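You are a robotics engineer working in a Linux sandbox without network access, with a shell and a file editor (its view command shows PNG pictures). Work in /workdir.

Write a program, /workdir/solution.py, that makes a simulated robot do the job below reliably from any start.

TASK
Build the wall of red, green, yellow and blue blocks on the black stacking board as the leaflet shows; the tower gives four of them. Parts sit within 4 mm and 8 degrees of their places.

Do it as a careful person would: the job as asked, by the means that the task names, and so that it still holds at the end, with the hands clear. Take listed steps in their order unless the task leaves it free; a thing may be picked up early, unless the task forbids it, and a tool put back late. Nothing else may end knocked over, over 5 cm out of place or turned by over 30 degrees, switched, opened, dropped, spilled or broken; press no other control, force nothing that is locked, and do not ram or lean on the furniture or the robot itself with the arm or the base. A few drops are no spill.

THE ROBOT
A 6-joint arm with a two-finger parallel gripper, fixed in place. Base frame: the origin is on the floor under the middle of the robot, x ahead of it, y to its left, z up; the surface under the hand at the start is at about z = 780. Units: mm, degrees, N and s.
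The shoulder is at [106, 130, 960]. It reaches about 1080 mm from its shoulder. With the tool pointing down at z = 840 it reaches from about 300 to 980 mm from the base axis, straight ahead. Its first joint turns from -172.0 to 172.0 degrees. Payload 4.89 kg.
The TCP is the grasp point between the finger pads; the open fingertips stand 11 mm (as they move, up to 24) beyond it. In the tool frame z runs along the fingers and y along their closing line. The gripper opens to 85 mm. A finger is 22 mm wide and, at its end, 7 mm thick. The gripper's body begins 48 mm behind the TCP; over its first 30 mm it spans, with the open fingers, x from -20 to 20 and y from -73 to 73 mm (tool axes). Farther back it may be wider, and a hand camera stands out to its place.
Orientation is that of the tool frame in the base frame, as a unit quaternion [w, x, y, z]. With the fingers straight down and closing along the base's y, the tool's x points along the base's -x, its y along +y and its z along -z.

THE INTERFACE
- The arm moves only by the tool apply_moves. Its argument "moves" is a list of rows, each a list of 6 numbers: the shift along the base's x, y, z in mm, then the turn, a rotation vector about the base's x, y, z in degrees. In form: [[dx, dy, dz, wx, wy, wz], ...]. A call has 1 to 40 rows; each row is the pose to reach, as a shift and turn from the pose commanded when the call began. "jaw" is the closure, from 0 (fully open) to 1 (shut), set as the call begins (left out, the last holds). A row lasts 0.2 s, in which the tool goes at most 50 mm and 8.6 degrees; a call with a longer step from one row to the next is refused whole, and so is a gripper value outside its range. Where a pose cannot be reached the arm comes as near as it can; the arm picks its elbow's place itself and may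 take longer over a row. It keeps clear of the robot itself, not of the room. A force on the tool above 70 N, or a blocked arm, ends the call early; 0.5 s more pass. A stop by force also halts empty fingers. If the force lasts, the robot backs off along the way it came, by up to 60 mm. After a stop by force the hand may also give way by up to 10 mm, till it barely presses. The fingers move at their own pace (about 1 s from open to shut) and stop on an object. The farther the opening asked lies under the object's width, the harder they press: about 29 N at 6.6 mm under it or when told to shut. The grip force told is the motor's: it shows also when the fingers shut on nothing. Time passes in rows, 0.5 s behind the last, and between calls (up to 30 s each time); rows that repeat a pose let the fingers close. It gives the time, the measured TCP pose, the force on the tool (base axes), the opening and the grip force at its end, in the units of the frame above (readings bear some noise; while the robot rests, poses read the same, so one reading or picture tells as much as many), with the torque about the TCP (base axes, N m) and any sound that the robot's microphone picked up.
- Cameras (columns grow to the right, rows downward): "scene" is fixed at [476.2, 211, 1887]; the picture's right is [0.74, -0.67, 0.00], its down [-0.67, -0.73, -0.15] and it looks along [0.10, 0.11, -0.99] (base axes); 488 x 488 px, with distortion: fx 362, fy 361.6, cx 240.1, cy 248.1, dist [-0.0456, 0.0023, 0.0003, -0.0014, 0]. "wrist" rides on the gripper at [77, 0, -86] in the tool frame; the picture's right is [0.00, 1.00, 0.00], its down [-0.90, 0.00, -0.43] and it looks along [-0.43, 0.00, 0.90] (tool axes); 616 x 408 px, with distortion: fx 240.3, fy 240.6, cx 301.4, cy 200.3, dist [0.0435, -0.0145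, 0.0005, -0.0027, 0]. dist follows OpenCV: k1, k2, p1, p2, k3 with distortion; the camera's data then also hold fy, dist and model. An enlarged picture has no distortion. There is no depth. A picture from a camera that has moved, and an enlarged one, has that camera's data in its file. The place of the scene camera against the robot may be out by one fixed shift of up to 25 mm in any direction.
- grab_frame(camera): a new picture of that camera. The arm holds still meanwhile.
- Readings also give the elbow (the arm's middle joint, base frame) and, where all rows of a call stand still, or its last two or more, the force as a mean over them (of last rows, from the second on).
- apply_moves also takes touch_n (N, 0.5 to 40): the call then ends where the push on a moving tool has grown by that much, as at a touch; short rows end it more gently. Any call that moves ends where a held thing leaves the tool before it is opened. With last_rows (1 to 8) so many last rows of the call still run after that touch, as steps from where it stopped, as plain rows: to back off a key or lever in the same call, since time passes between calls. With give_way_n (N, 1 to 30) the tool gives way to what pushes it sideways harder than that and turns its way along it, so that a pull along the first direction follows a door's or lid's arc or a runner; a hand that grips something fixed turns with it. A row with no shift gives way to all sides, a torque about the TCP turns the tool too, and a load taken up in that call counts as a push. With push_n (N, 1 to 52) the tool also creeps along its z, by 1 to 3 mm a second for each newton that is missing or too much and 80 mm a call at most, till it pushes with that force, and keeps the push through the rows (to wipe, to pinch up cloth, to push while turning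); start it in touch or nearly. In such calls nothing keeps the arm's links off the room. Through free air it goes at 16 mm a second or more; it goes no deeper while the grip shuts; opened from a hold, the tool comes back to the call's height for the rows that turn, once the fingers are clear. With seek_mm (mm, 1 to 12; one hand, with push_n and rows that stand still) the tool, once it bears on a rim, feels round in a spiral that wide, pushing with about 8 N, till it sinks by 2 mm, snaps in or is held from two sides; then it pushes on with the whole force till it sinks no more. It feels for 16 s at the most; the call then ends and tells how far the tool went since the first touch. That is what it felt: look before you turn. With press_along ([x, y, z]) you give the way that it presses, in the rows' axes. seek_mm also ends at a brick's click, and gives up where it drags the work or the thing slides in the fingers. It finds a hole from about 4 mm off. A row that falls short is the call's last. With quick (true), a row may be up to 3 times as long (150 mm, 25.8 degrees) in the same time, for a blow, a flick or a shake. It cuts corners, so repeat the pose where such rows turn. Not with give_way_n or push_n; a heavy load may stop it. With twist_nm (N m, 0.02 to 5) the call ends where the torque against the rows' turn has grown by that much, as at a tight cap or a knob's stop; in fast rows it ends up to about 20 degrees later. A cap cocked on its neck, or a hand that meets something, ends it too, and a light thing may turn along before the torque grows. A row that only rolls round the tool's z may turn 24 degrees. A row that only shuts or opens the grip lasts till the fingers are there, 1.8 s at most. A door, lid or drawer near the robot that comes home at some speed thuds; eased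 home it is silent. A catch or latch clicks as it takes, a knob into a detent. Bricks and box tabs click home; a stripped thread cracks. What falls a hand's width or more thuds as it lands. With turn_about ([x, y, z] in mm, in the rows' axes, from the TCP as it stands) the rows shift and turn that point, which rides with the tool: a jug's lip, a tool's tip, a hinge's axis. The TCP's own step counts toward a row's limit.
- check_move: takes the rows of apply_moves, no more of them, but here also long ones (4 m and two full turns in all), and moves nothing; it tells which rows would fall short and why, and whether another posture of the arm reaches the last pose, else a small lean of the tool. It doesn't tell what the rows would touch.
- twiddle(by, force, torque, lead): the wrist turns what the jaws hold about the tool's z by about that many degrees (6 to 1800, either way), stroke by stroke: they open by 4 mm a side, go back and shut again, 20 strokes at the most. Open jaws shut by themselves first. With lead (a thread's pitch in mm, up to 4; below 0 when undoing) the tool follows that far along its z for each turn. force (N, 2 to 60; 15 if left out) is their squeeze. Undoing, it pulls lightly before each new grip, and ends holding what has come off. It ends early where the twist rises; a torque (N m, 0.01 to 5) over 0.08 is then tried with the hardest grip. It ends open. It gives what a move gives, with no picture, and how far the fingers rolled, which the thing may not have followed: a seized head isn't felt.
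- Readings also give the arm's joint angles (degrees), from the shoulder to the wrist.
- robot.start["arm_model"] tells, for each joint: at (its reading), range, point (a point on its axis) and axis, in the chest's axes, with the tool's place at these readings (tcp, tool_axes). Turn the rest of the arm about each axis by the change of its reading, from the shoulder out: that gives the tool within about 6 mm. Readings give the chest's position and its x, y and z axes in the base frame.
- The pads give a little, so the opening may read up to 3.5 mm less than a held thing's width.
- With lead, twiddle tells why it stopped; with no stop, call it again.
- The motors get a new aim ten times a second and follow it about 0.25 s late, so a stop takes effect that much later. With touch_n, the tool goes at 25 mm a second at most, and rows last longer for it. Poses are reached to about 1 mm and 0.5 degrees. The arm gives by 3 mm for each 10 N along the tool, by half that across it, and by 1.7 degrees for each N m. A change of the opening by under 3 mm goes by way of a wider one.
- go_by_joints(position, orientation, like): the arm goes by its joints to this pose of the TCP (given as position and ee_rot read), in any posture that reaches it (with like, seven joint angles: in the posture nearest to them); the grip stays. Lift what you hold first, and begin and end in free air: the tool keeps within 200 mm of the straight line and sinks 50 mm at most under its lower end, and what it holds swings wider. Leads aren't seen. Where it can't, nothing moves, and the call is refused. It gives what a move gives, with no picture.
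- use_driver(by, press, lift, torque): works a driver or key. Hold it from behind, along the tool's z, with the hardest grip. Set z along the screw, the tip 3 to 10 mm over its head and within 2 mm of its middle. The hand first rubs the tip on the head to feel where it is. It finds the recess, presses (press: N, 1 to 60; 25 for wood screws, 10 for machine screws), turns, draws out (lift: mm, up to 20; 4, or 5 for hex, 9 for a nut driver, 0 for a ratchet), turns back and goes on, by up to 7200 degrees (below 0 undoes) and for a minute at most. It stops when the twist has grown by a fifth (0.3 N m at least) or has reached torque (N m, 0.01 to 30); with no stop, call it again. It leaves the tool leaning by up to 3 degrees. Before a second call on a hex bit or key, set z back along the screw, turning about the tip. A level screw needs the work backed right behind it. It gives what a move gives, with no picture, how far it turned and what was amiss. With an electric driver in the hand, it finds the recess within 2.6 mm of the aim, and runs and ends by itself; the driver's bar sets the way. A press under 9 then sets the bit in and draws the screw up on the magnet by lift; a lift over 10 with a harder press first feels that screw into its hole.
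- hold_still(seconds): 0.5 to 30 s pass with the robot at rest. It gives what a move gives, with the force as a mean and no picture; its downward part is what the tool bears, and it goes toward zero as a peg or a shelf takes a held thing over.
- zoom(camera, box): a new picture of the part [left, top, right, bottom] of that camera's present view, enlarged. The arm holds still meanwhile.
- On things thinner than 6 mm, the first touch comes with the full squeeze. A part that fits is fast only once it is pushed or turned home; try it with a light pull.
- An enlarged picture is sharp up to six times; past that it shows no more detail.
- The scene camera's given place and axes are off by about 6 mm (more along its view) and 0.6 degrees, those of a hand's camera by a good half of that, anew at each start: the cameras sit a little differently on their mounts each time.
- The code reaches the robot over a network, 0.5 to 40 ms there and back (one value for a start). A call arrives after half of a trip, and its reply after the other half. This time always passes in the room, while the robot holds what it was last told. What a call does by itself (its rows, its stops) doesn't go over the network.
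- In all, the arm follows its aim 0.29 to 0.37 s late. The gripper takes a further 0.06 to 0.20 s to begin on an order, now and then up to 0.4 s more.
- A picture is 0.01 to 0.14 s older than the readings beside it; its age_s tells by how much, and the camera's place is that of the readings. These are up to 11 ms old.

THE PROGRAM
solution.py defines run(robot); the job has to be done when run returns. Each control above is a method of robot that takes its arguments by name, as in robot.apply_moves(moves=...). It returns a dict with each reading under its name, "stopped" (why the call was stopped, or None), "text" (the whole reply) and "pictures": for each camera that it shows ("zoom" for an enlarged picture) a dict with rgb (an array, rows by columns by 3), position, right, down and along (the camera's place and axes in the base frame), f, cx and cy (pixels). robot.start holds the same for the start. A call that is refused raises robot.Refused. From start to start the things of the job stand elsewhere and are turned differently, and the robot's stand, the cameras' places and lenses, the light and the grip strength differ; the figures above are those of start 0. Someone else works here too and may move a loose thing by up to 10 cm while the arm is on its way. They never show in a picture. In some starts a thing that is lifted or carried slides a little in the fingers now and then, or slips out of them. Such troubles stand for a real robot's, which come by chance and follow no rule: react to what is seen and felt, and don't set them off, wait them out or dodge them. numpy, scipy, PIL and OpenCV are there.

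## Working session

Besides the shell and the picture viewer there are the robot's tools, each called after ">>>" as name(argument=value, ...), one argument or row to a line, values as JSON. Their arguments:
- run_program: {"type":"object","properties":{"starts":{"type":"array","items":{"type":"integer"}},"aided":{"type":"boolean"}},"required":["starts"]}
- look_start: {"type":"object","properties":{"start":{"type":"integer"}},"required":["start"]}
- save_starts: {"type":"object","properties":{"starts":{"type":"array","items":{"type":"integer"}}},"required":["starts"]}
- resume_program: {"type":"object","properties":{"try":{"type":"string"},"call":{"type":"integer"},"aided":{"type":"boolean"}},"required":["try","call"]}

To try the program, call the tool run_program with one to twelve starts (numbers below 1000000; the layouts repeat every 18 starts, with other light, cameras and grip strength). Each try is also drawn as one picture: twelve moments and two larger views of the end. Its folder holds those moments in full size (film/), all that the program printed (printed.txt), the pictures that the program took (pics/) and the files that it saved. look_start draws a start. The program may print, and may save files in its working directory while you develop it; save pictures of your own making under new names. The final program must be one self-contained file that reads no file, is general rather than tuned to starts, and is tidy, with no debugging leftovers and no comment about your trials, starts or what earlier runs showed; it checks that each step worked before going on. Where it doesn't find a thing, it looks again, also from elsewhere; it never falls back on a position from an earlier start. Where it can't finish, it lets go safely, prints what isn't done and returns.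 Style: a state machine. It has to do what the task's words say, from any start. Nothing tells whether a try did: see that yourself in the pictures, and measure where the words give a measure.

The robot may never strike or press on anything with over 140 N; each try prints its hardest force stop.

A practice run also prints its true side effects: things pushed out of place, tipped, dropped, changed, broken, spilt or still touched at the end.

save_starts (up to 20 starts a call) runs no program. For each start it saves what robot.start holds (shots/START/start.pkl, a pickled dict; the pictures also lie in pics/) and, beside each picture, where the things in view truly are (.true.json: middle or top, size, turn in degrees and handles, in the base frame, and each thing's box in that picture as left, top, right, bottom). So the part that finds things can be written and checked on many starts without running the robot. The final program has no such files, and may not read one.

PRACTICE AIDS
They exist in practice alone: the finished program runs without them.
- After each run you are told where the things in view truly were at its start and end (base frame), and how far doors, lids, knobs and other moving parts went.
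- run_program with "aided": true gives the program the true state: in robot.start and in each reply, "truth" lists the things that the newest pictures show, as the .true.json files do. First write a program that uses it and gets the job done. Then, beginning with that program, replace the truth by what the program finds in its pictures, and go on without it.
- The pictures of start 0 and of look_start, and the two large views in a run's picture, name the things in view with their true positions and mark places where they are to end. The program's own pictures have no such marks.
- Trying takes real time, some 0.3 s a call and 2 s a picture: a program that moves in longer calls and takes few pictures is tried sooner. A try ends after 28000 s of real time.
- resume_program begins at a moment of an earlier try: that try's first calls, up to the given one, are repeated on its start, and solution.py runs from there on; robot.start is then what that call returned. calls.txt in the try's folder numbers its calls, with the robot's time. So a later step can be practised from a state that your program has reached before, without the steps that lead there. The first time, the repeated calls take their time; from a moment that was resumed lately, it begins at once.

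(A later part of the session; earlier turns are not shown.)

```bash
cd /workdir && cat build.sh && wc -l src/*.py && cat src/a_geo.py src/d_arm.py
```

```text
#!/bin/sh
cd /workdir
python3 - "$@" <<'P'
import glob,sys
parts=[open(f).read().strip('\n') for f in sorted(glob.glob('src/[a-e]_*.py'))]
parts+=[open(f).read().strip('\n') for f in sys.argv[1:]]
open('solution.py','w').write('\n\n\n'.join(parts)+'\n')
P
  185 src/a_geo.py
  377 src/b_vision.py
  256 src/c_scene.py
  219 src/d_arm.py
  359 src/e_job.py
   86 src/z_dev.py
 1482 total
"""Build the leaflet's wall of nine blocks on the stacking board.

A state machine surveys the table with the hand camera, calibrates that camera on the board and
then fetches and sets one block after the other, row by row. Each block is measured before it is
gripped, in the fingers, and again in the wall. Units are mm, degrees and N.
"""
import itertools
from collections import namedtuple
from enum import Enum, auto

import cv2
import numpy as np
from scipy.spatial.transform import Rotation

# ---------------------------------------------------------------------------- the things

TABLE_Z = 780.0
CUBE = 35.0
CUBE_ROUNDING = 1.8
BOARD_SIZE = np.array([230.0, 90.0, 18.0])
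STRIPE_SIZE, STRIPE_MIDDLE = (210.3, 8.2), np.array([0.0, -35.0, 0.8])
POCKET_PITCH, POCKET_DEPTH = 50.4, 8.0
TRAY_SIZE, TRAY_WALL, TRAY_FLOOR = np.array([230.0, 150.0, 26.0]), 7.0, 5.0

# The leaflet's rows from the bottom up, each from left to right with the white stripe in front.
WALL = (("green", "yellow", "blue", "red"), ("red", "green", "yellow"), ("blue", "red"))
WALL_COLOURS = ("red", "green", "yellow", "blue")
Slot = namedtuple("Slot", "row x colour")
SLOTS = [Slot(row, (i - (len(colours) - 1) / 2) * POCKET_PITCH, colour)
         for row, colours in enumerate(WALL) for i, colour in enumerate(colours)]

# The leaflet's size and lean, and a sketch of its print (# ink, . paper, - some of both) to find it by.
LEAFLET_SIZE, LEAFLET_LEAN, LEAFLET_DEPTH = (420.0, 297.0), 27.0, 193.0
LEAFLET_PRINT = """
.--.---.---....---------....
.........---------------..-.
.-......----#-#-###----#--#.
...............----------...
...............--------.....
..-........###--------###-..
.-####---.-######-------#...
.--######--#######----##---.
......---..---####----#-##-.
...............------...--..
.....--.--......------.----.
.-...##-#-.......-----.----.
.............-..............
............####............
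...####-...#####-..########-
...####-..-######-.########-
...---#...-#######-########-
.-##----......--#-.--------.
-#######-...................
---------....---------------
""".split()

UP = np.array([0.0, 0.0, 1.0])
POINTING_DOWN = np.diag([-1.0, 1.0, -1.0])


# ---------------------------------------------------------------------------- geometry

def turn(*rotation_vector):
    return Rotation.from_rotvec(np.array(rotation_vector, float), degrees=True).as_matrix()


def rotation_vector(matrix):
    return Rotation.from_matrix(matrix).as_rotvec(degrees=True)


def wrap(angle, period=360.0):
    return (angle + period / 2) % period - period / 2


def unit(vector):
    return vector / np.linalg.norm(vector, axis=-1, keepdims=True)


def apart(a, b):
    """The level distance between two points."""
    return float(np.hypot(a[0] - b[0], a[1] - b[1]))


class Pose:
    """A position p and a rotation matrix R."""

    def __init__(self, p, R=np.eye(3)):
        self.p, self.R = np.array(p, float), np.array(R, float)

    def __matmul__(self, other):
        return Pose(self.world(other.p), self.R @ other.R)

    def inverse(self):
        return Pose(-self.R.T @ self.p, self.R.T)

    def world(self, points):
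        return np.asarray(points) @ self.R.T + self.p

    def local(self, points):
        return (np.asarray(points) - self.p) @ self.R

    def shifted(self, shift):
        return Pose(self.p + shift, self.R)

    def nudged(self, change):
        """This pose after a shift and a turn in its own axes."""
        return self @ Pose(change[:3], turn(*change[3:]))

    @property
    def yaw(self):
        return float(np.degrees(np.arctan2(self.R[1, 0] - self.R[0, 1], self.R[0, 0] + self.R[1, 1])))

    @property
    def tilt(self):
        return float(np.degrees(np.arccos(min(1.0, self.R[2, 2]))))


def angle_between(a, b):
    return float(np.linalg.norm(rotation_vector(a.R @ b.R.T)))


def level_pose(point, yaw):
    return Pose(point, turn(0, 0, yaw))


def tool_pose(point, yaw, lean=0.0):
    """The tool pointing down, turned by yaw and leaned about its closing line."""
    return Pose(point, turn(0, 0, yaw) @ POINTING_DOWN @ turn(0, lean, 0))


def upright(pose):
    """The same cube, with its axes renamed so that z is the one nearest to straight up."""
    namings = pose.R @ Rotation.create_group("O").as_matrix()
    return Pose(pose.p, max(namings, key=lambda R: R[2, 2] + 1e-3 * np.trace(R.T @ pose.R)))


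class Box:
    SIGNS = np.array(list(itertools.product((-1, 1), repeat=3)))

    def __init__(self, pose, size):
        self.pose, self.half = pose, np.ones(3) * size / 2

    @classmethod
    def spanning(cls, frame, corner, opposite):
        corner, opposite = np.array(corner, float), np.array(opposite, float)
        return cls(frame @ Pose((corner + opposite) / 2), np.abs(corner - opposite))

    def corners(self):
        return self.pose.world(self.SIGNS * self.half)

    def surface(self, spacing):
        """Points spread over the faces."""
        axes = [np.linspace(-h, h, int(np.ceil(2 * h / spacing)) + 1) for h in self.half]
        grid = np.stack(np.meshgrid(*axes), -1).reshape(-1, 3)
        return self.pose.world(grid[np.isclose(np.abs(grid), self.half).any(1)])

    def distance(self, points):
        """The distance of points from the box; below zero inside."""
        beyond = np.abs(self.pose.local(points)) - self.half
        return np.linalg.norm(np.maximum(beyond, 0), axis=-1) + np.minimum(beyond.max(-1), 0)

    def hides(self, eye, points, margin=0.0):
        """Whether the box, grown by margin, stands between the eye and each of the points."""
        origin = self.pose.local(eye)
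        ray = self.pose.local(points) - origin + 1e-9
        a, b = (-self.half - margin - origin) / ray, (self.half + margin - origin) / ray
        enters, leaves = np.minimum(a, b).max(-1), np.maximum(a, b).min(-1)
        return (enters < leaves) & (enters < 1) & (leaves > 0)


def fingertip(opening):
    """How far the fingertips stand beyond the TCP at this opening."""
    link = 57.0
    return 24.3 - link + np.sqrt(link ** 2 - (opening / 2 - 5.5) ** 2)


def gripper_boxes(tool, opening):
    """The gripper's body and, for each finger, its tip, pad, knuckle and links."""
    tip, pad = fingertip(opening), opening / 2
    boxes = [Box.spanning(tool, (-30, -40, -130), (30, 40, -60))]
    for side in (-1, 1):
        for width, inner, outer, start, end in ((11, pad, pad + 7.5, 0, 12), (11, pad, pad + 13, 12, 38),
                                                (15, pad + 2, pad + 31, 38, 58), (20, pad, 73, 58, 100)):
            boxes.append(Box.spanning(tool, (-width, side * inner, tip - end), (width, side * outer, tip - start)))
    return boxes
# ---------------------------------------------------------------------------- the arm

class Interrupted(Exception):
    """A move in free air was stopped or fell short."""


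class Arm:
    """The robot's controls in terms of poses, and what the arm can reach."""
    ROW_MM, ROW_DEGREES = 32.0, 5.5

    def __init__(self, robot):
        self.robot, self.reading = robot, robot.start
        self.aim = self.pose
        self.camera = Camera(robot.start)
        model = robot.start["arm_model"]
        points, axes, tcp = np.array(model["point"]), np.array(model["axis"]), np.array(model["tcp"])
        self.shoulder = robot.start["chest position"] + points[0]
        self.side_offset = (tcp - points[0]) @ axes[1]
        self.length = sum(np.linalg.norm(np.cross(points[b] - points[a], axes[1])) for a, b in ((1, 3), (3, 4)))
        self.wrist_length = abs((tcp - points[5]) @ axes[5])
        self.hand_length = abs((tcp - points[5]) @ axes[6])

    @property
    def pose(self):
        return read_pose(self.reading)

    @property
    def opening(self):
        return self.reading["gripper_width"]

    @property
    def force(self):
        return np.array(self.reading["contact_force"])

    def azimuth(self, point):
        return float(np.degrees(np.arctan2(point[1] - self.shoulder[1], point[0] - self.shoulder[0])))

    def around(self, azimuth, radius, z):
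        return np.array([*(self.shoulder + turn(0, 0, azimuth) @ (radius, 0, 0))[:2], z])

    def posture(self, tool):
        """For a pose of the tool: how far the arm is stretched (1 is straight), the first joint and the last."""
        wrist = tool.world((0, 0, -self.hand_length))
        swing = self.azimuth(wrist) - np.degrees(np.arcsin(self.side_offset / apart(wrist, self.shoulder)))
        plane = turn(0, 0, swing)
        forearm_end = wrist - self.wrist_length * unit(np.cross(tool.R[:, 2], plane[:, 1]))
        ahead, _, high = (forearm_end - self.shoulder) @ plane
        return np.hypot(ahead, high) / self.length, swing, wrap(swing - Pose(tool.p, tool.R @ POINTING_DOWN).yaw)

    def reaches(self, tool):
        stretch, _, roll = self.posture(tool)
        return stretch < 0.99 and abs(roll) < 160

    def within_reach(self, tool):
        """The pose, pulled in towards the robot as far as is needed."""
        while self.posture(tool)[0] > 0.98:
            tool = tool.shifted(turn(0, 0, self.azimuth(tool.p)) @ (-4, 0, 0))
        return tool

    def line(self, start, goal):
        """Rows' poses from start to goal that begin and end gently and turn the last joint the way that it can go."""
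        headings = [swing - roll for _, swing, roll in map(self.posture, (start, goal))]
        first, last = turn(0, 0, -headings[0]) @ start.R, turn(0, 0, -headings[1]) @ goal.R
        tilt = rotation_vector(last @ first.T)
        rows = max(np.linalg.norm(goal.p - start.p) / self.ROW_MM,
                   (abs(headings[1] - headings[0]) + np.linalg.norm(tilt)) / self.ROW_DEGREES)
        shares = np.linspace(0, 1, int(rows) + 3)[1:]
        return [Pose(start.p + t * (goal.p - start.p), turn(0, 0, np.interp(t, (0, 1), headings)) @ turn(*t * tilt) @ first)
                for t in shares ** 2 * (3 - 2 * shares)]

    def follow(self, poses, **options):
        """One call with these poses as its rows; returns whether it ran to its end."""
        rows = [[*(pose.p - self.aim.p), *rotation_vector(pose.R @ self.aim.R.T)] for pose in poses]
        self.reading = self.robot.apply_moves(moves=np.round(rows, 3).tolist(), **options)
        miss = poses[-1].inverse() @ self.pose
        arrived = not self.reading["stopped"] and np.linalg.norm(miss.p) < 8
        self.aim = poses[-1].nudged(0.3 * np.array([*miss.p, *rotation_vector(miss.R)])) if arrived else self.pose
        return arrived

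    def move(self, *goals):
        """Go through free air by way of these poses."""
        poses = [pose for start, goal in zip((self.aim, *goals), goals) for pose in self.line(start, goal)]
        poses.append(goals[-1])
        while poses:
            count = next((i for i, pose in enumerate(poses[:40]) if angle_between(pose, self.aim) > 160), 40)
            if not self.follow(poses[:count]):
                raise Interrupted(self.reading["stopped"] or "the arm fell short")
            poses = poses[count:]

    def feel(self, goal, step, force):
        """Go slowly to a pose; returns whether something was touched on the way."""
        shares = np.linspace(0, 1, int(np.linalg.norm(goal.p - self.aim.p) / step) + 2)[1:]
        poses = [Pose(self.aim.p + t * (goal.p - self.aim.p), goal.R) for t in shares]
        return not self.follow(poses + [goal], touch_n=force)

    def seek(self, width, force):
        """Feel round in a spiral till the held thing sinks into its hole, and push it home."""
        self.follow([self.aim] * 3, seek_mm=width, push_n=force, press_along=[0, 0, -1])
        self.aim = self.pose

    def set_opening(self, opening):
        self.follow([self.aim], jaw=float(np.interp(opening, (0, 34.4, 51.3, 64.4, 85), (1, 0.6, 0.4, 0.25, 0))))

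    def picture(self):
        return self.robot.grab_frame(camera="wrist")["pictures"]["wrist"]

    def look(self):
        return View(self.camera, self.picture(), self.reading)

    def close_up(self, box):
        """An enlarged view of a box."""
        whole = self.robot.start["pictures"]["wrist"]
        local = (self.pose @ self.camera.mount).local(box.corners())
        pixels = local[:, :2] / local[:, 2:] * whole["f"] + (whole["cx"], whole["cy"])
        frame = np.clip([pixels.min(0), pixels.max(0)], 0, whole["rgb"].shape[1::-1])
        reply = self.robot.zoom(camera="wrist", box=frame.astype(int).ravel().tolist())
        return View(self.camera, reply["pictures"]["zoom"], self.reading)


# ---------------------------------------------------------------------------- planning

Grip = namedtuple("Grip", "tool hover cost")


class Planner:
    """Chooses grips, viewpoints and routes that keep the hand clear of the known things."""
    OPENING = 52.0
    GATE, HOVER = 36.0, 90.0
    TRAVEL_Z = TABLE_Z + 115

    def __init__(self, arm, scene):
        self.arm, self.scene = arm, scene
        origin, lens = Pose((0, 0, 0)), arm.camera.given_mount.p
        rear = [Box.spanning(origin, (30, -28, lens[2] - 35), (lens[0] + 24, 28, lens[2] + 12)),
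                Box.spanning(origin, (-45, -45, -arm.hand_length - 50), (45, 45, -130))]
        self.hands = {opening: np.vstack([box.surface(7) for box in gripper_boxes(origin, opening)[1:]]
                                         + [box.surface(15) for box in gripper_boxes(origin, opening)[:1] + rear])
                      for opening in (CUBE, self.OPENING, 85.0)}

    def clearance(self, tools, obstacles, openings, held=None):
        """The least distance from the hand, and a block held at a pose in the tool, to the obstacles."""
        shape = np.vstack([self.hands[opening] for opening in openings] + ([Box(held, CUBE).surface(7)] if held else []))
        least = 60.0
        for tool in tools:
            points = tool.world(shape)
            low, high = points.min(0) - least, points.max(0) + least
            least = min(least, points[:, 2].min() - TABLE_Z)
            for box in obstacles:
                corners = box.corners()
                if (corners.max(0) > low).all() and (corners.min(0) < high).all():
                    least = min(least, box.distance(points).min())
        return least

    def hover_over(self, tool):
        return self.arm.within_reach(tool.shifted(self.HOVER * UP))

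    def grips(self, block):
        """The ways to grip a block, the best first: with room round the fingers, upright, deep and in sight."""
        obstacles, found = self.scene.obstacles(block), []
        top = block.pose.world([(x, y, CUBE / 2) for x in (-16, 0, 16) for y in (-16, 0, 16)])
        for yaw, lean, depth in itertools.product(block.pose.yaw + np.arange(0, 360, 90), (0, -10, 10, -20, 20, -30),
                                                  (23.5, 16.0, 11.5)):
            tool = tool_pose(block.pose.p + (CUBE - depth) / 2 * UP, yaw, lean)
            overlap = (depth / 2 - 11 * np.sin(np.radians(abs(lean)))) / np.cos(np.radians(lean))
            tool = tool @ Pose((0, 0, overlap - fingertip(CUBE)))
            gate = tool.shifted(self.GATE * UP)
            if not self.arm.reaches(gate) or depth - 22 * np.sin(np.radians(abs(lean))) < 4:
                continue
            stretch, _, roll = self.arm.posture(gate)
            cost = 0.4 * abs(lean) + 0.04 * abs(roll) + 0.7 * (23.5 - depth) + 300 * max(0, stretch - 0.965)
            if found and cost > min(grip.cost for grip in found) + 25:
                continue
            hover = self.hover_over(tool)
            room = self.clearance((tool, tool.shifted(self.GATE / 2 * UP), gate, hover), obstacles, (CUBE, self.OPENING))
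            eye = (hover @ self.arm.camera.mount).p
            hidden = np.any([box.hides(eye, top, 2.0) for box in obstacles], axis=0).mean()
            if room > 0.5:
                found.append(Grip(tool, hover, cost + 4 * max(0, 8 - room) + 30 * hidden))
        return sorted(found, key=lambda grip: grip.cost)

    def setting(self, place, held):
        """The tool's pose that brings a held block to a place with the jaws across it, or None if there is no room."""
        found = []
        for half_turn in (0, 180):
            tool = place @ Pose((0, 0, 0), turn(0, 0, half_turn)) @ held.inverse()
            room = self.clearance((tool, self.hover_over(tool)), self.scene.obstacles(), (CUBE, self.OPENING))
            if self.arm.reaches(tool.shifted(self.GATE * UP)) and room > 0:
                turning = abs(self.arm.posture(tool)[2] - self.arm.posture(self.arm.aim)[2])
                found.append((turning, half_turn, tool))
        return min(found)[2] if found else None

    def raised_clear(self, tool):
        """A viewpoint, raised and pulled in till the arm can take it with room to spare."""
        while self.clearance([tool := self.arm.within_reach(tool)], self.scene.obstacles(), [self.OPENING]) < 25:
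            tool = tool.shifted(10 * UP)
        return tool

    def route(self, goal, held=None):
        """Poses that lead to a goal: up, across at the lowest height that clears everything, and down."""
        start, obstacles = self.arm.aim, self.scene.obstacles()
        opening = min(self.hands, key=lambda opening: abs(opening - self.arm.opening))
        if apart(start.p, goal.p) < 15 and angle_between(start, goal) < 10:
            return [goal]
        for height in np.arange(self.TRAVEL_Z, TABLE_Z + 380, 15):
            up, over = (self.arm.within_reach(pose.shifted((height - pose.p[2]) * UP)) if pose.p[2] < height else pose
                        for pose in (start, goal))
            if self.clearance(self.arm.line(up, over), obstacles, [opening], held) > 16:
                break
        return [up] * (up is not start) + [over] * (over is not goal) + [goal]

    def free_spot(self):
        """The pose for a block on the table in front of the board, as far from other things as may be."""
        board = self.scene.board
        towards_robot = level_pose([*board.p[:2], TABLE_Z + CUBE / 2], self.arm.azimuth(board.p))
        spots = towards_robot.world([(x, y, 0) for x in range(-220, -59, 20) for y in range(-200, 201, 25)])
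        room = np.min([box.distance(spots) for box in self.scene.obstacles()], axis=0)
        room[[apart(spot, self.arm.shoulder) < 380 for spot in spots]] = 0
        spot = spots[(np.minimum(room, 85) - 0.02 * np.linalg.norm(spots - board.p, axis=1)).argmax()]
        return level_pose(spot, self.arm.azimuth(spot))
```

```bash
cd /workdir && cat src/e_job.py src/z_dev.py
```

```text
# ---------------------------------------------------------------------------- the job

class State(Enum):
    SURVEY = auto()
    CALIBRATE = auto()
    TAKE_STOCK = auto()
    REFINE = auto()
    CHOOSE = auto()
    APPROACH = auto()
    GRIP = auto()
    CARRY = auto()
    SET_DOWN = auto()
    RELEASE = auto()
    INSPECT = auto()
    RECOVER = auto()
    END = auto()


class Job:
    """The state machine: each state is the method of its name, and returns the next state."""
    # Viewpoints over the table: azimuth from the middle of the work, radius, height and lean.
    VIEWPOINTS = ((-20, 560, 1230, 0), (-20, 720, 1170, -10), (10, 720, 1170, -10), (36, 720, 1170, -10), (20, 560, 1230, 0))
    MOST_STEPS, MOST_VAIN_SURVEYS, MOST_TRIES = 400, 4, 4

    def __init__(self, robot):
        self.robot = robot
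        self.arm, self.scene = Arm(robot), Scene()
        self.planner = Planner(self.arm, self.scene)
        overview = robot.start["pictures"]["scene"]
        place, along = np.array(overview["position"]), np.array(overview["along"])
        self.middle = self.arm.azimuth(place + along * (TABLE_Z - place[2]) / along[2])
        self.views = []         # those of the last survey
        self.refined = False    # whether the camera has been calibrated from close by
        self.vain_surveys = 0   # surveys since a block was last gripped
        self.failed = []        # the tool's poses of grips that didn't work
        self.doubt = False      # whether the wall has to be looked over before the work goes on
        self.block = None       # the block being fetched,
        self.slot = None        # its place in the wall (None to put it aside),
        self.tool = None        # the tool's pose to grip it or set it down,
        self.held = None        # and its pose in the tool's axes while it is held

    def run(self):
        state = State.SURVEY
        for _ in range(self.MOST_STEPS):
            try:
                state = getattr(self, state.name.lower())()
            except (Interrupted, self.robot.Refused) as trouble:
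                print(f"{state.name.lower()} was cut short: {trouble}")
                state = State.RECOVER
            if state is State.END:
                break
        self.finish()

    # ---- what is known

    def slot_for(self, block):
        """Where a block can go now, or None."""
        if any(stray is not block for stray in self.scene.strays()):
            return None
        return next((slot for slot in self.scene.open_slots() if slot.colour == block.colour), None)

    def tries(self, block):
        return [tool for tool in self.failed if apart(tool.p, block.pose.p) < 30]

    def best_grip(self, block):
        """The best grip that is left to try on a block, or None."""
        tries = self.tries(block)

        def cost(grip):
            return (grip.cost + 2 * (angle_between(grip.tool, self.arm.aim) > 8)
                    + 25 * sum(angle_between(grip.tool, tool) < 35 for tool in tries))

        return min(self.planner.grips(block), key=cost, default=None) if len(tries) < self.MOST_TRIES else None

    def candidates(self):
        """The blocks worth fetching next, in groups by urgency."""
        scene, spare = self.scene, self.scene.loose()
        if strays := scene.strays():
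            return [[block for block in strays if scene.uncovered(block)]]
        colours = {slot.colour for slot in scene.open_slots()}
        wanted = [block for block in spare if block.colour in colours or not block.colour and scene.level(block) > 0]
        covers = [block for block in spare if block.colour in WALL_COLOURS
                  and any(apart(block.pose.p, low.pose.p) < CUBE and block.pose.p[2] > low.pose.p[2] + 20 for low in wanted)]
        return [[block for block in group if scene.uncovered(block)] for group in (wanted, covers)]

    def check_board(self, views, slack):
        """Make sure that the board is within the slack of where it was, or note its new place; False if it is lost."""
        scene, screens = self.scene, [block.box for block in self.scene.blocks]
        fit = fit_edges(views, board_edges, scene.board, (5, 5, 0, 0, 0, 2), 4, screens)
        if fit.quality < 0.88 and (rough := find_board(views, scene.board.p, 130)):
            other = fit_board(views, rough, screens)
            fit = other if other.quality > fit.quality + 0.05 else fit
        if fit.quality > 0.6 and max(apart(fit.pose.p, scene.board.p), angle_between(fit.pose, scene.board)) > slack:
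            scene.move_board(fit.pose)
            self.doubt = True
        return fit.quality > 0.6

    def measure_held(self, view):
        """Measure how far the block has slid in the fingers; returns whether it could be made out."""
        fit = fit_cube([view], self.block.colour, view.tool @ self.held, (6, 1.5, 10, 0, 0, 0), None)
        if fit.quality > 0.55:
            self.held = Pose(view.tool.local(fit.pose.p) * (1, 0, 1), self.held.R)
        return fit.quality > 0.55

    def too_high(self, place):
        return (self.arm.pose @ self.held).p[2] > place.p[2] + 3

    def destination(self):
        return self.scene.slot_pose(self.slot) if self.slot else self.planner.free_spot()

    def go(self, tool):
        self.arm.move(*self.planner.route(tool, self.held))

    def withdraw(self):
        """Go straight up, out from between the things."""
        gate = self.arm.aim.shifted(Planner.GATE * UP)
        self.arm.move(gate, self.planner.hover_over(self.arm.aim))

    def across_board(self):
        """The yaw that has the camera on the robot's side of the board."""
        azimuth = self.arm.azimuth(self.scene.board.p)
        return azimuth + wrap(self.scene.board.yaw + 90 - azimuth, 180)

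    def board_views(self, *viewpoints):
        """Look at the board with the hand over its middle, at each given height, yaw and lean."""
        views = []
        for height, yaw, lean in viewpoints:
            self.go(self.planner.raised_clear(tool_pose(self.scene.board.p + height * UP, yaw, lean)))
            views.append(self.arm.look())
        return views

    def adopt_calibration(self, views, rough):
        """Fit the board's pose and the camera's mount together; returns whether the views agree on them."""
        fit = fit_board(views, rough, [block.box for block in self.scene.blocks], (4, 4, 4, 0.5, 0.5, 0.5))
        if fit.quality > 0.8:
            self.scene.move_board(fit.pose)
            self.arm.camera.mount = fit.mount
        return fit.quality > 0.8

    # ---- the states

    def survey(self):
        """Look over the whole table, from other places each time that it was in vain."""
        arm, scene = self.arm, self.scene
        if self.vain_surveys == self.MOST_VAIN_SURVEYS:
            return State.END
        swing, inward = ((0, 0), (-12, 60), (14, 130), (-4, 200))[self.vain_surveys]
        self.vain_surveys += 1
        arm.set_opening(85)
        shots = []
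        for offset, radius, z, lean in self.VIEWPOINTS:
            azimuth = self.middle + offset * (1 + inward / 200) + swing
            self.go(tool_pose(arm.around(azimuth, radius - inward, z), azimuth, lean))
            shots.append((arm.picture(), arm.reading))
        if scene.board is None:
            arm.camera.balance([picture for picture, _ in shots])
        self.views = [View(arm.camera, *shot) for shot in shots]
        scene.leaflet = scene.leaflet or find_leaflet(self.views, arm.around(self.middle, 800, 0), self.middle - 90)
        if scene.board and self.check_board(self.views, 4.0):
            return State.TAKE_STOCK
        scene.board = find_board(self.views, arm.around(self.middle, 600, 0), 420)
        return State.CALIBRATE if scene.board else State.SURVEY

    def calibrate(self):
        """See the board from three sides, which tells both its pose and how the camera truly sits on the hand."""
        scene, across = self.scene, self.across_board()
        azimuth = self.arm.azimuth(scene.board.p)
        along = azimuth + wrap(scene.board.yaw - azimuth, 180)
        views = self.board_views((200, across, 20), (180, across, 0), (165, along, 0))
        rough = find_board(views[:1], scene.board.p, 120)
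        if not rough or not self.adopt_calibration(views, rough):
            scene.board = None
            return State.SURVEY
        self.views += views
        self.refined = False
        return State.TAKE_STOCK

    def take_stock(self):
        scene = self.scene
        scene.tray = find_tray(self.views, self.arm.around(self.middle, 600, 0), 450) or scene.tray
        scene.update(self.views, scene.board.p, np.inf)
        self.failed = []
        return State.CHOOSE if self.refined else State.REFINE

    def refine(self):
        """With the things round the board known, add views from as close as a held block will be."""
        azimuth = self.arm.azimuth(self.scene.board.p)
        views = self.board_views(*((50, azimuth + yaw, 0) for yaw in (80, 0, -80)))
        self.refined = self.adopt_calibration(self.views[-3:] + views, self.scene.board)
        return State.CHOOSE if self.refined else State.CALIBRATE

    def choose(self):
        """Pick the next block: strays off the board first, then the highest that the lowest open row needs."""
        if self.doubt:
            return State.INSPECT
        if not self.scene.open_slots() and not self.scene.strays():
            return State.END
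        for group in self.candidates():
            for block in sorted(group, key=lambda block: (len(self.tries(block)), -self.scene.level(block),
                                                          block.measured_in is None, apart(block.pose.p, (0, 0)))):
                if self.best_grip(block):
                    self.block = block
                    return State.APPROACH
        return State.SURVEY

    def approach(self):
        """Hover over the block and measure it from there."""
        arm, scene, block = self.arm, self.scene, self.block
        grip = self.best_grip(block)
        self.go(grip.hover)
        if abs(arm.opening - Planner.OPENING) > 2:
            arm.set_opening(Planner.OPENING)
        view = arm.look()
        if scene.tray and apart(scene.tray.p, block.pose.p) < 130:
            scene.tray = find_tray([view], scene.tray.p, 110) or scene.tray
        scene.update([view], block.pose.p, 160)
        if block in scene.blocks and not block.colour:
            scene.blocks.remove(block)
        if not any(block in group for group in self.candidates()):
            return State.CHOOSE
        final = self.best_grip(block)
        if block.measured_in is not view or not final:
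            self.failed.append(grip.tool)
            return State.CHOOSE
        if angle_between(final.hover, arm.aim) > 12 or np.linalg.norm(final.hover.p - arm.aim.p) > 15:
            return State.APPROACH
        self.tool = final.tool
        return State.GRIP

    def grip(self):
        """Feel down round the block, close the fingers and lift it."""
        arm, block = self.arm, self.block
        arm.move(self.tool.shifted((Planner.GATE + 4) * UP))
        touched = arm.feel(self.tool, 3.0, 4.0)
        if not touched:
            arm.set_opening(0)
        if abs(arm.opening - CUBE) > 4:
            print(f"the grip on the {block.colour} block failed")
            self.failed.append(self.tool)
            arm.set_opening(Planner.OPENING)
            self.withdraw()
            return State.CHOOSE
        yaw = Pose(self.tool.p, self.tool.R @ POINTING_DOWN).yaw
        self.held = Pose(arm.pose.local(block.pose.p) * (1, 0, 1), self.tool.R.T @ turn(0, 0, yaw))
        self.scene.blocks.remove(block)
        self.vain_surveys = 0
        self.withdraw()
        self.slot = self.slot_for(block)
        return State.CARRY

    def carry(self):
        """Bring the block over its place, and check from there how it is held and that the place is ready."""
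        place = self.destination()
        self.tool = self.planner.setting(place, self.held)
        if self.tool is None:
            return self.put_aside()
        self.go(self.planner.hover_over(self.tool))
        if not self.slot:
            return State.SET_DOWN
        picture = self.arm.picture()
        made_out = self.measure_held(View(self.arm.camera, picture, self.arm.reading))
        view = View(self.arm.camera, picture, self.arm.reading, self.held)
        if not made_out or not self.check_board([view], 2.0):
            return self.put_aside()
        self.scene.update([view], place.p, 160)
        self.slot = self.slot_for(self.block)
        return State.SET_DOWN if np.linalg.norm(self.destination().p - place.p) < 10 else State.CARRY

    def put_aside(self):
        """Give up the slot, so that the block is set on the table and gripped anew."""
        state = State.CARRY if self.slot else State.END
        self.slot = None
        return state

    def set_down(self):
        """Lower the block till it is borne at its place."""
        arm, place = self.arm, self.destination()
        in_pocket = self.slot and self.slot.row == 0
        lift = (POCKET_DEPTH * bool(in_pocket) + 5) * UP
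        arm.move((self.planner.setting(place, self.held) or self.tool).shifted(lift + 10 * UP))
        for attempt in range(4):
            self.measure_held(arm.close_up(Box(arm.pose @ self.held, CUBE + 16)))
            tool = self.planner.setting(place, self.held)
            if tool is None:
                break
            arm.move(tool.shifted(lift))
            touched = arm.feel(tool.shifted(-8 * UP), 1.0, 3.0)
            if in_pocket and self.too_high(place):
                arm.feel(arm.aim.shifted(-10 * UP), 1.0, 10.0)
            if in_pocket and self.too_high(place) and attempt > 0:
                arm.seek(3, 8)
                self.doubt = True
            if abs(arm.opening - CUBE) > 4:
                return State.RECOVER
            centred = in_pocket or apart((arm.pose @ self.held).p, place.p) < 1.0 + 0.3 * attempt
            if touched and (not self.slot or centred and not self.too_high(place)):
                return State.RELEASE
            arm.move(arm.aim.shifted(lift + 3 * UP))
        self.withdraw()
        return self.put_aside()

    def release(self):
        """Let go, rise and see where the block has ended."""
        arm, scene = self.arm, self.scene
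        block, self.held = Block(self.block.colour, self.destination()), None
        arm.set_opening(Planner.OPENING)
        self.withdraw()
        scene.add(block)
        if self.slot:
            scene.wall[self.slot] = block
            row_done = all(slot in scene.wall for slot in SLOTS if slot.row == self.slot.row)
            self.doubt |= row_done or not scene.sits(self.slot, arm.close_up(Box(block.pose, CUBE + 24)))
        else:
            scene.update([arm.look()], block.pose.p, 160)
        print(f"{block.colour} block set {'in the wall' if self.slot else 'aside'}; {len(scene.wall)} in place")
        return State.CHOOSE

    def inspect(self):
        """Look the wall over from the front."""
        scene, yaw = self.scene, self.across_board()
        self.go(self.planner.raised_clear(tool_pose(scene.board.p + turn(0, 0, yaw) @ (-50, 0, 170), yaw, -20)))
        view = self.arm.look()
        if not self.check_board([view], 0.0):
            return State.SURVEY
        if scene.wall:
            scene.check_wall(self.arm.close_up(Box(scene.board.shifted(45 * UP), np.array([210, 50, 115]))))
        scene.update([view], scene.board.p, 200)
        self.doubt = False
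        return State.CHOOSE

    def recover(self):
        """After a stop: get clear, then carry on with the block, or find out where things are now."""
        if self.held and abs(self.arm.opening - CUBE) > 4:
            print(f"the {self.block.colour} block slipped out")
            self.held, self.doubt = None, True
        if self.arm.aim.p[2] < Planner.TRAVEL_Z + Planner.HOVER:
            self.withdraw()
        return State.CARRY if self.held else State.SURVEY

    def finish(self):
        """Put down what is held, take the hand away and tell how the job stands."""
        arm = self.arm
        try:
            if self.held:
                spot = self.planner.free_spot() @ self.held.inverse()
                self.go(spot.shifted(Planner.GATE * UP))
                arm.feel(spot.shifted(-15 * UP), 2.0, 3.0)
                arm.set_opening(Planner.OPENING)
                self.held = None
                self.withdraw()
            self.go(tool_pose(arm.around(self.middle, 480, TABLE_Z + 350), self.middle))
        except (Interrupted, self.robot.Refused) as trouble:
            print(f"the hand could not be taken away: {trouble}")
        missing = [f"{slot.colour} in row {slot.row + 1}" for slot in SLOTS if slot not in self.scene.wall]
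        print("not done, still missing: " + ", ".join(missing) if missing else "the wall is built")


def run(robot):
    Job(robot).run()
import pickle, time, traceback, io, zlib
from PIL import Image
np.set_printoptions(precision=1, suppress=True, linewidth=200)


class Spy:
    def __init__(self, robot):
        self._r, self.start, self.Refused = robot, robot.start, robot.Refused
        self.log, self.truth, self.n = [], robot.start.get("truth"), 0
        self.trace = open("trace.txt", "w")

    def note(self, *a):
        print(*a, file=self.trace, flush=True)

    def __getattr__(self, name):
        def call(**kw):
            r = getattr(self._r, name)(**kw)
            self.n += 1
            self.truth = r.get("truth", self.truth)
            e = dict(r)
            if e.get("pictures"):
                e["pictures"] = {k: dict(v, rgb=cv2.imencode(".png", v["rgb"])[1]) for k, v in e["pictures"].items()}
            self.log.append((name, kw, e, dict(self.info())))
            if name == "apply_moves":
                opts = {k: v for k, v in kw.items() if k != "moves"}
                if opts or r["stopped"]:
                    self.note("   #%d" % self.n, opts, np.array(r["position"]), "F", np.array(r["contact_force"]), "w", r["gripper_width"], (r["stopped"] or "")[:70])
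            else:
                self.note("   #%d pic %d" % (self.n, sum(e[0] != "apply_moves" for e in self.log)))
            return r
        return call


def run(robot):
    spy = Spy(robot)
    job = Job(spy)
    now = [None]
    P = lambda p: p and (p.p, p.R)
    spy.info = lambda: dict(state=now[0], held=P(job.held), board=P(job.scene.board), mount=P(job.arm.camera.mount), tray=P(job.scene.tray), leaflet=P(job.scene.leaflet),
                            colour=job.block and job.block.colour, target=job.block and P(job.block.pose), slot=job.slot and tuple(job.slot), blocks=[(b.colour, P(b.pose), b.measured_from) for b in job.scene.blocks])

    def true_of(b):
        T = [t for t in spy.truth or [] if "wooden block" in t["name"]]
        if not T:
            return ""
        t = min(T, key=lambda t: np.linalg.norm(b.pose.p - t["centre"]))
        return "[err %s %.1f %s]" % (b.pose.p - t["centre"], wrap(b.pose.yaw - (t.get("yaw") or 0), 90), t["name"][:3])

    def wrapped(name):
        f = getattr(job, name)
        def g():
            t0 = time.process_time(); now[0] = name
            spy.note(name.upper(), "t=%.0f" % job.arm.reading["time"])
            r = f()
            sc = job.scene
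            if name in ("calibrate", "refine") and sc.board:
                d = job.arm.camera.given_mount.inverse() @ job.arm.camera.mount
                spy.note("   board", sc.board.p, "%.1f" % sc.board.yaw, "mount", d.p, rotation_vector(d.R))
            if name == "take_stock":
                for b in sc.blocks:
                    spy.note("   ", b.colour, b.pose.p, "%.0f" % b.pose.yaw, "m%.0f" % b.measured_from, true_of(b))
            if name in ("choose", "approach") and job.block:
                b = job.block
                spy.note("   ", b.colour, b.pose.p, "%.0f" % b.pose.yaw, "m%.0f" % b.measured_from, true_of(b) if name == "approach" else "")
            if name in ("grip", "carry", "set_down") and job.held:
                spy.note("    held", job.held.p, rotation_vector(POINTING_DOWN @ job.held.R), job.slot, true_of(Block(None, job.arm.pose @ job.held)) if name != "grip" else "")
            if name == "set_down" and job.held:
                spy.note("    off", job.destination().local((job.arm.pose @ job.held).p))
            if name in ("inspect",) and sc.board:
                for b in sc.loose():
                    if sc.on_board(b.pose.p):
                        s = min(SLOTS, key=lambda s: np.linalg.norm(sc.slot_pose(s).p - b.pose.p))
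                        spy.note("   ", b.colour, s.row, sc.slot_pose(s).local(b.pose.p), "%.1f" % wrap(b.pose.yaw - sc.board.yaw, 90), "m%.0f" % b.measured_from, true_of(b))
            spy.note("    -> %s cpu %.1f" % (r.name, time.process_time() - t0))
            return r
        return g

    for state in State:
        if state is not State.END:
            setattr(job, state.name.lower(), wrapped(state.name.lower()))
    try:
        job.run()
    except Exception:
        traceback.print_exc()
        spy.note(traceback.format_exc())
    pickle.dump((robot.start, spy.log), open("log.pkl", "wb"))
```

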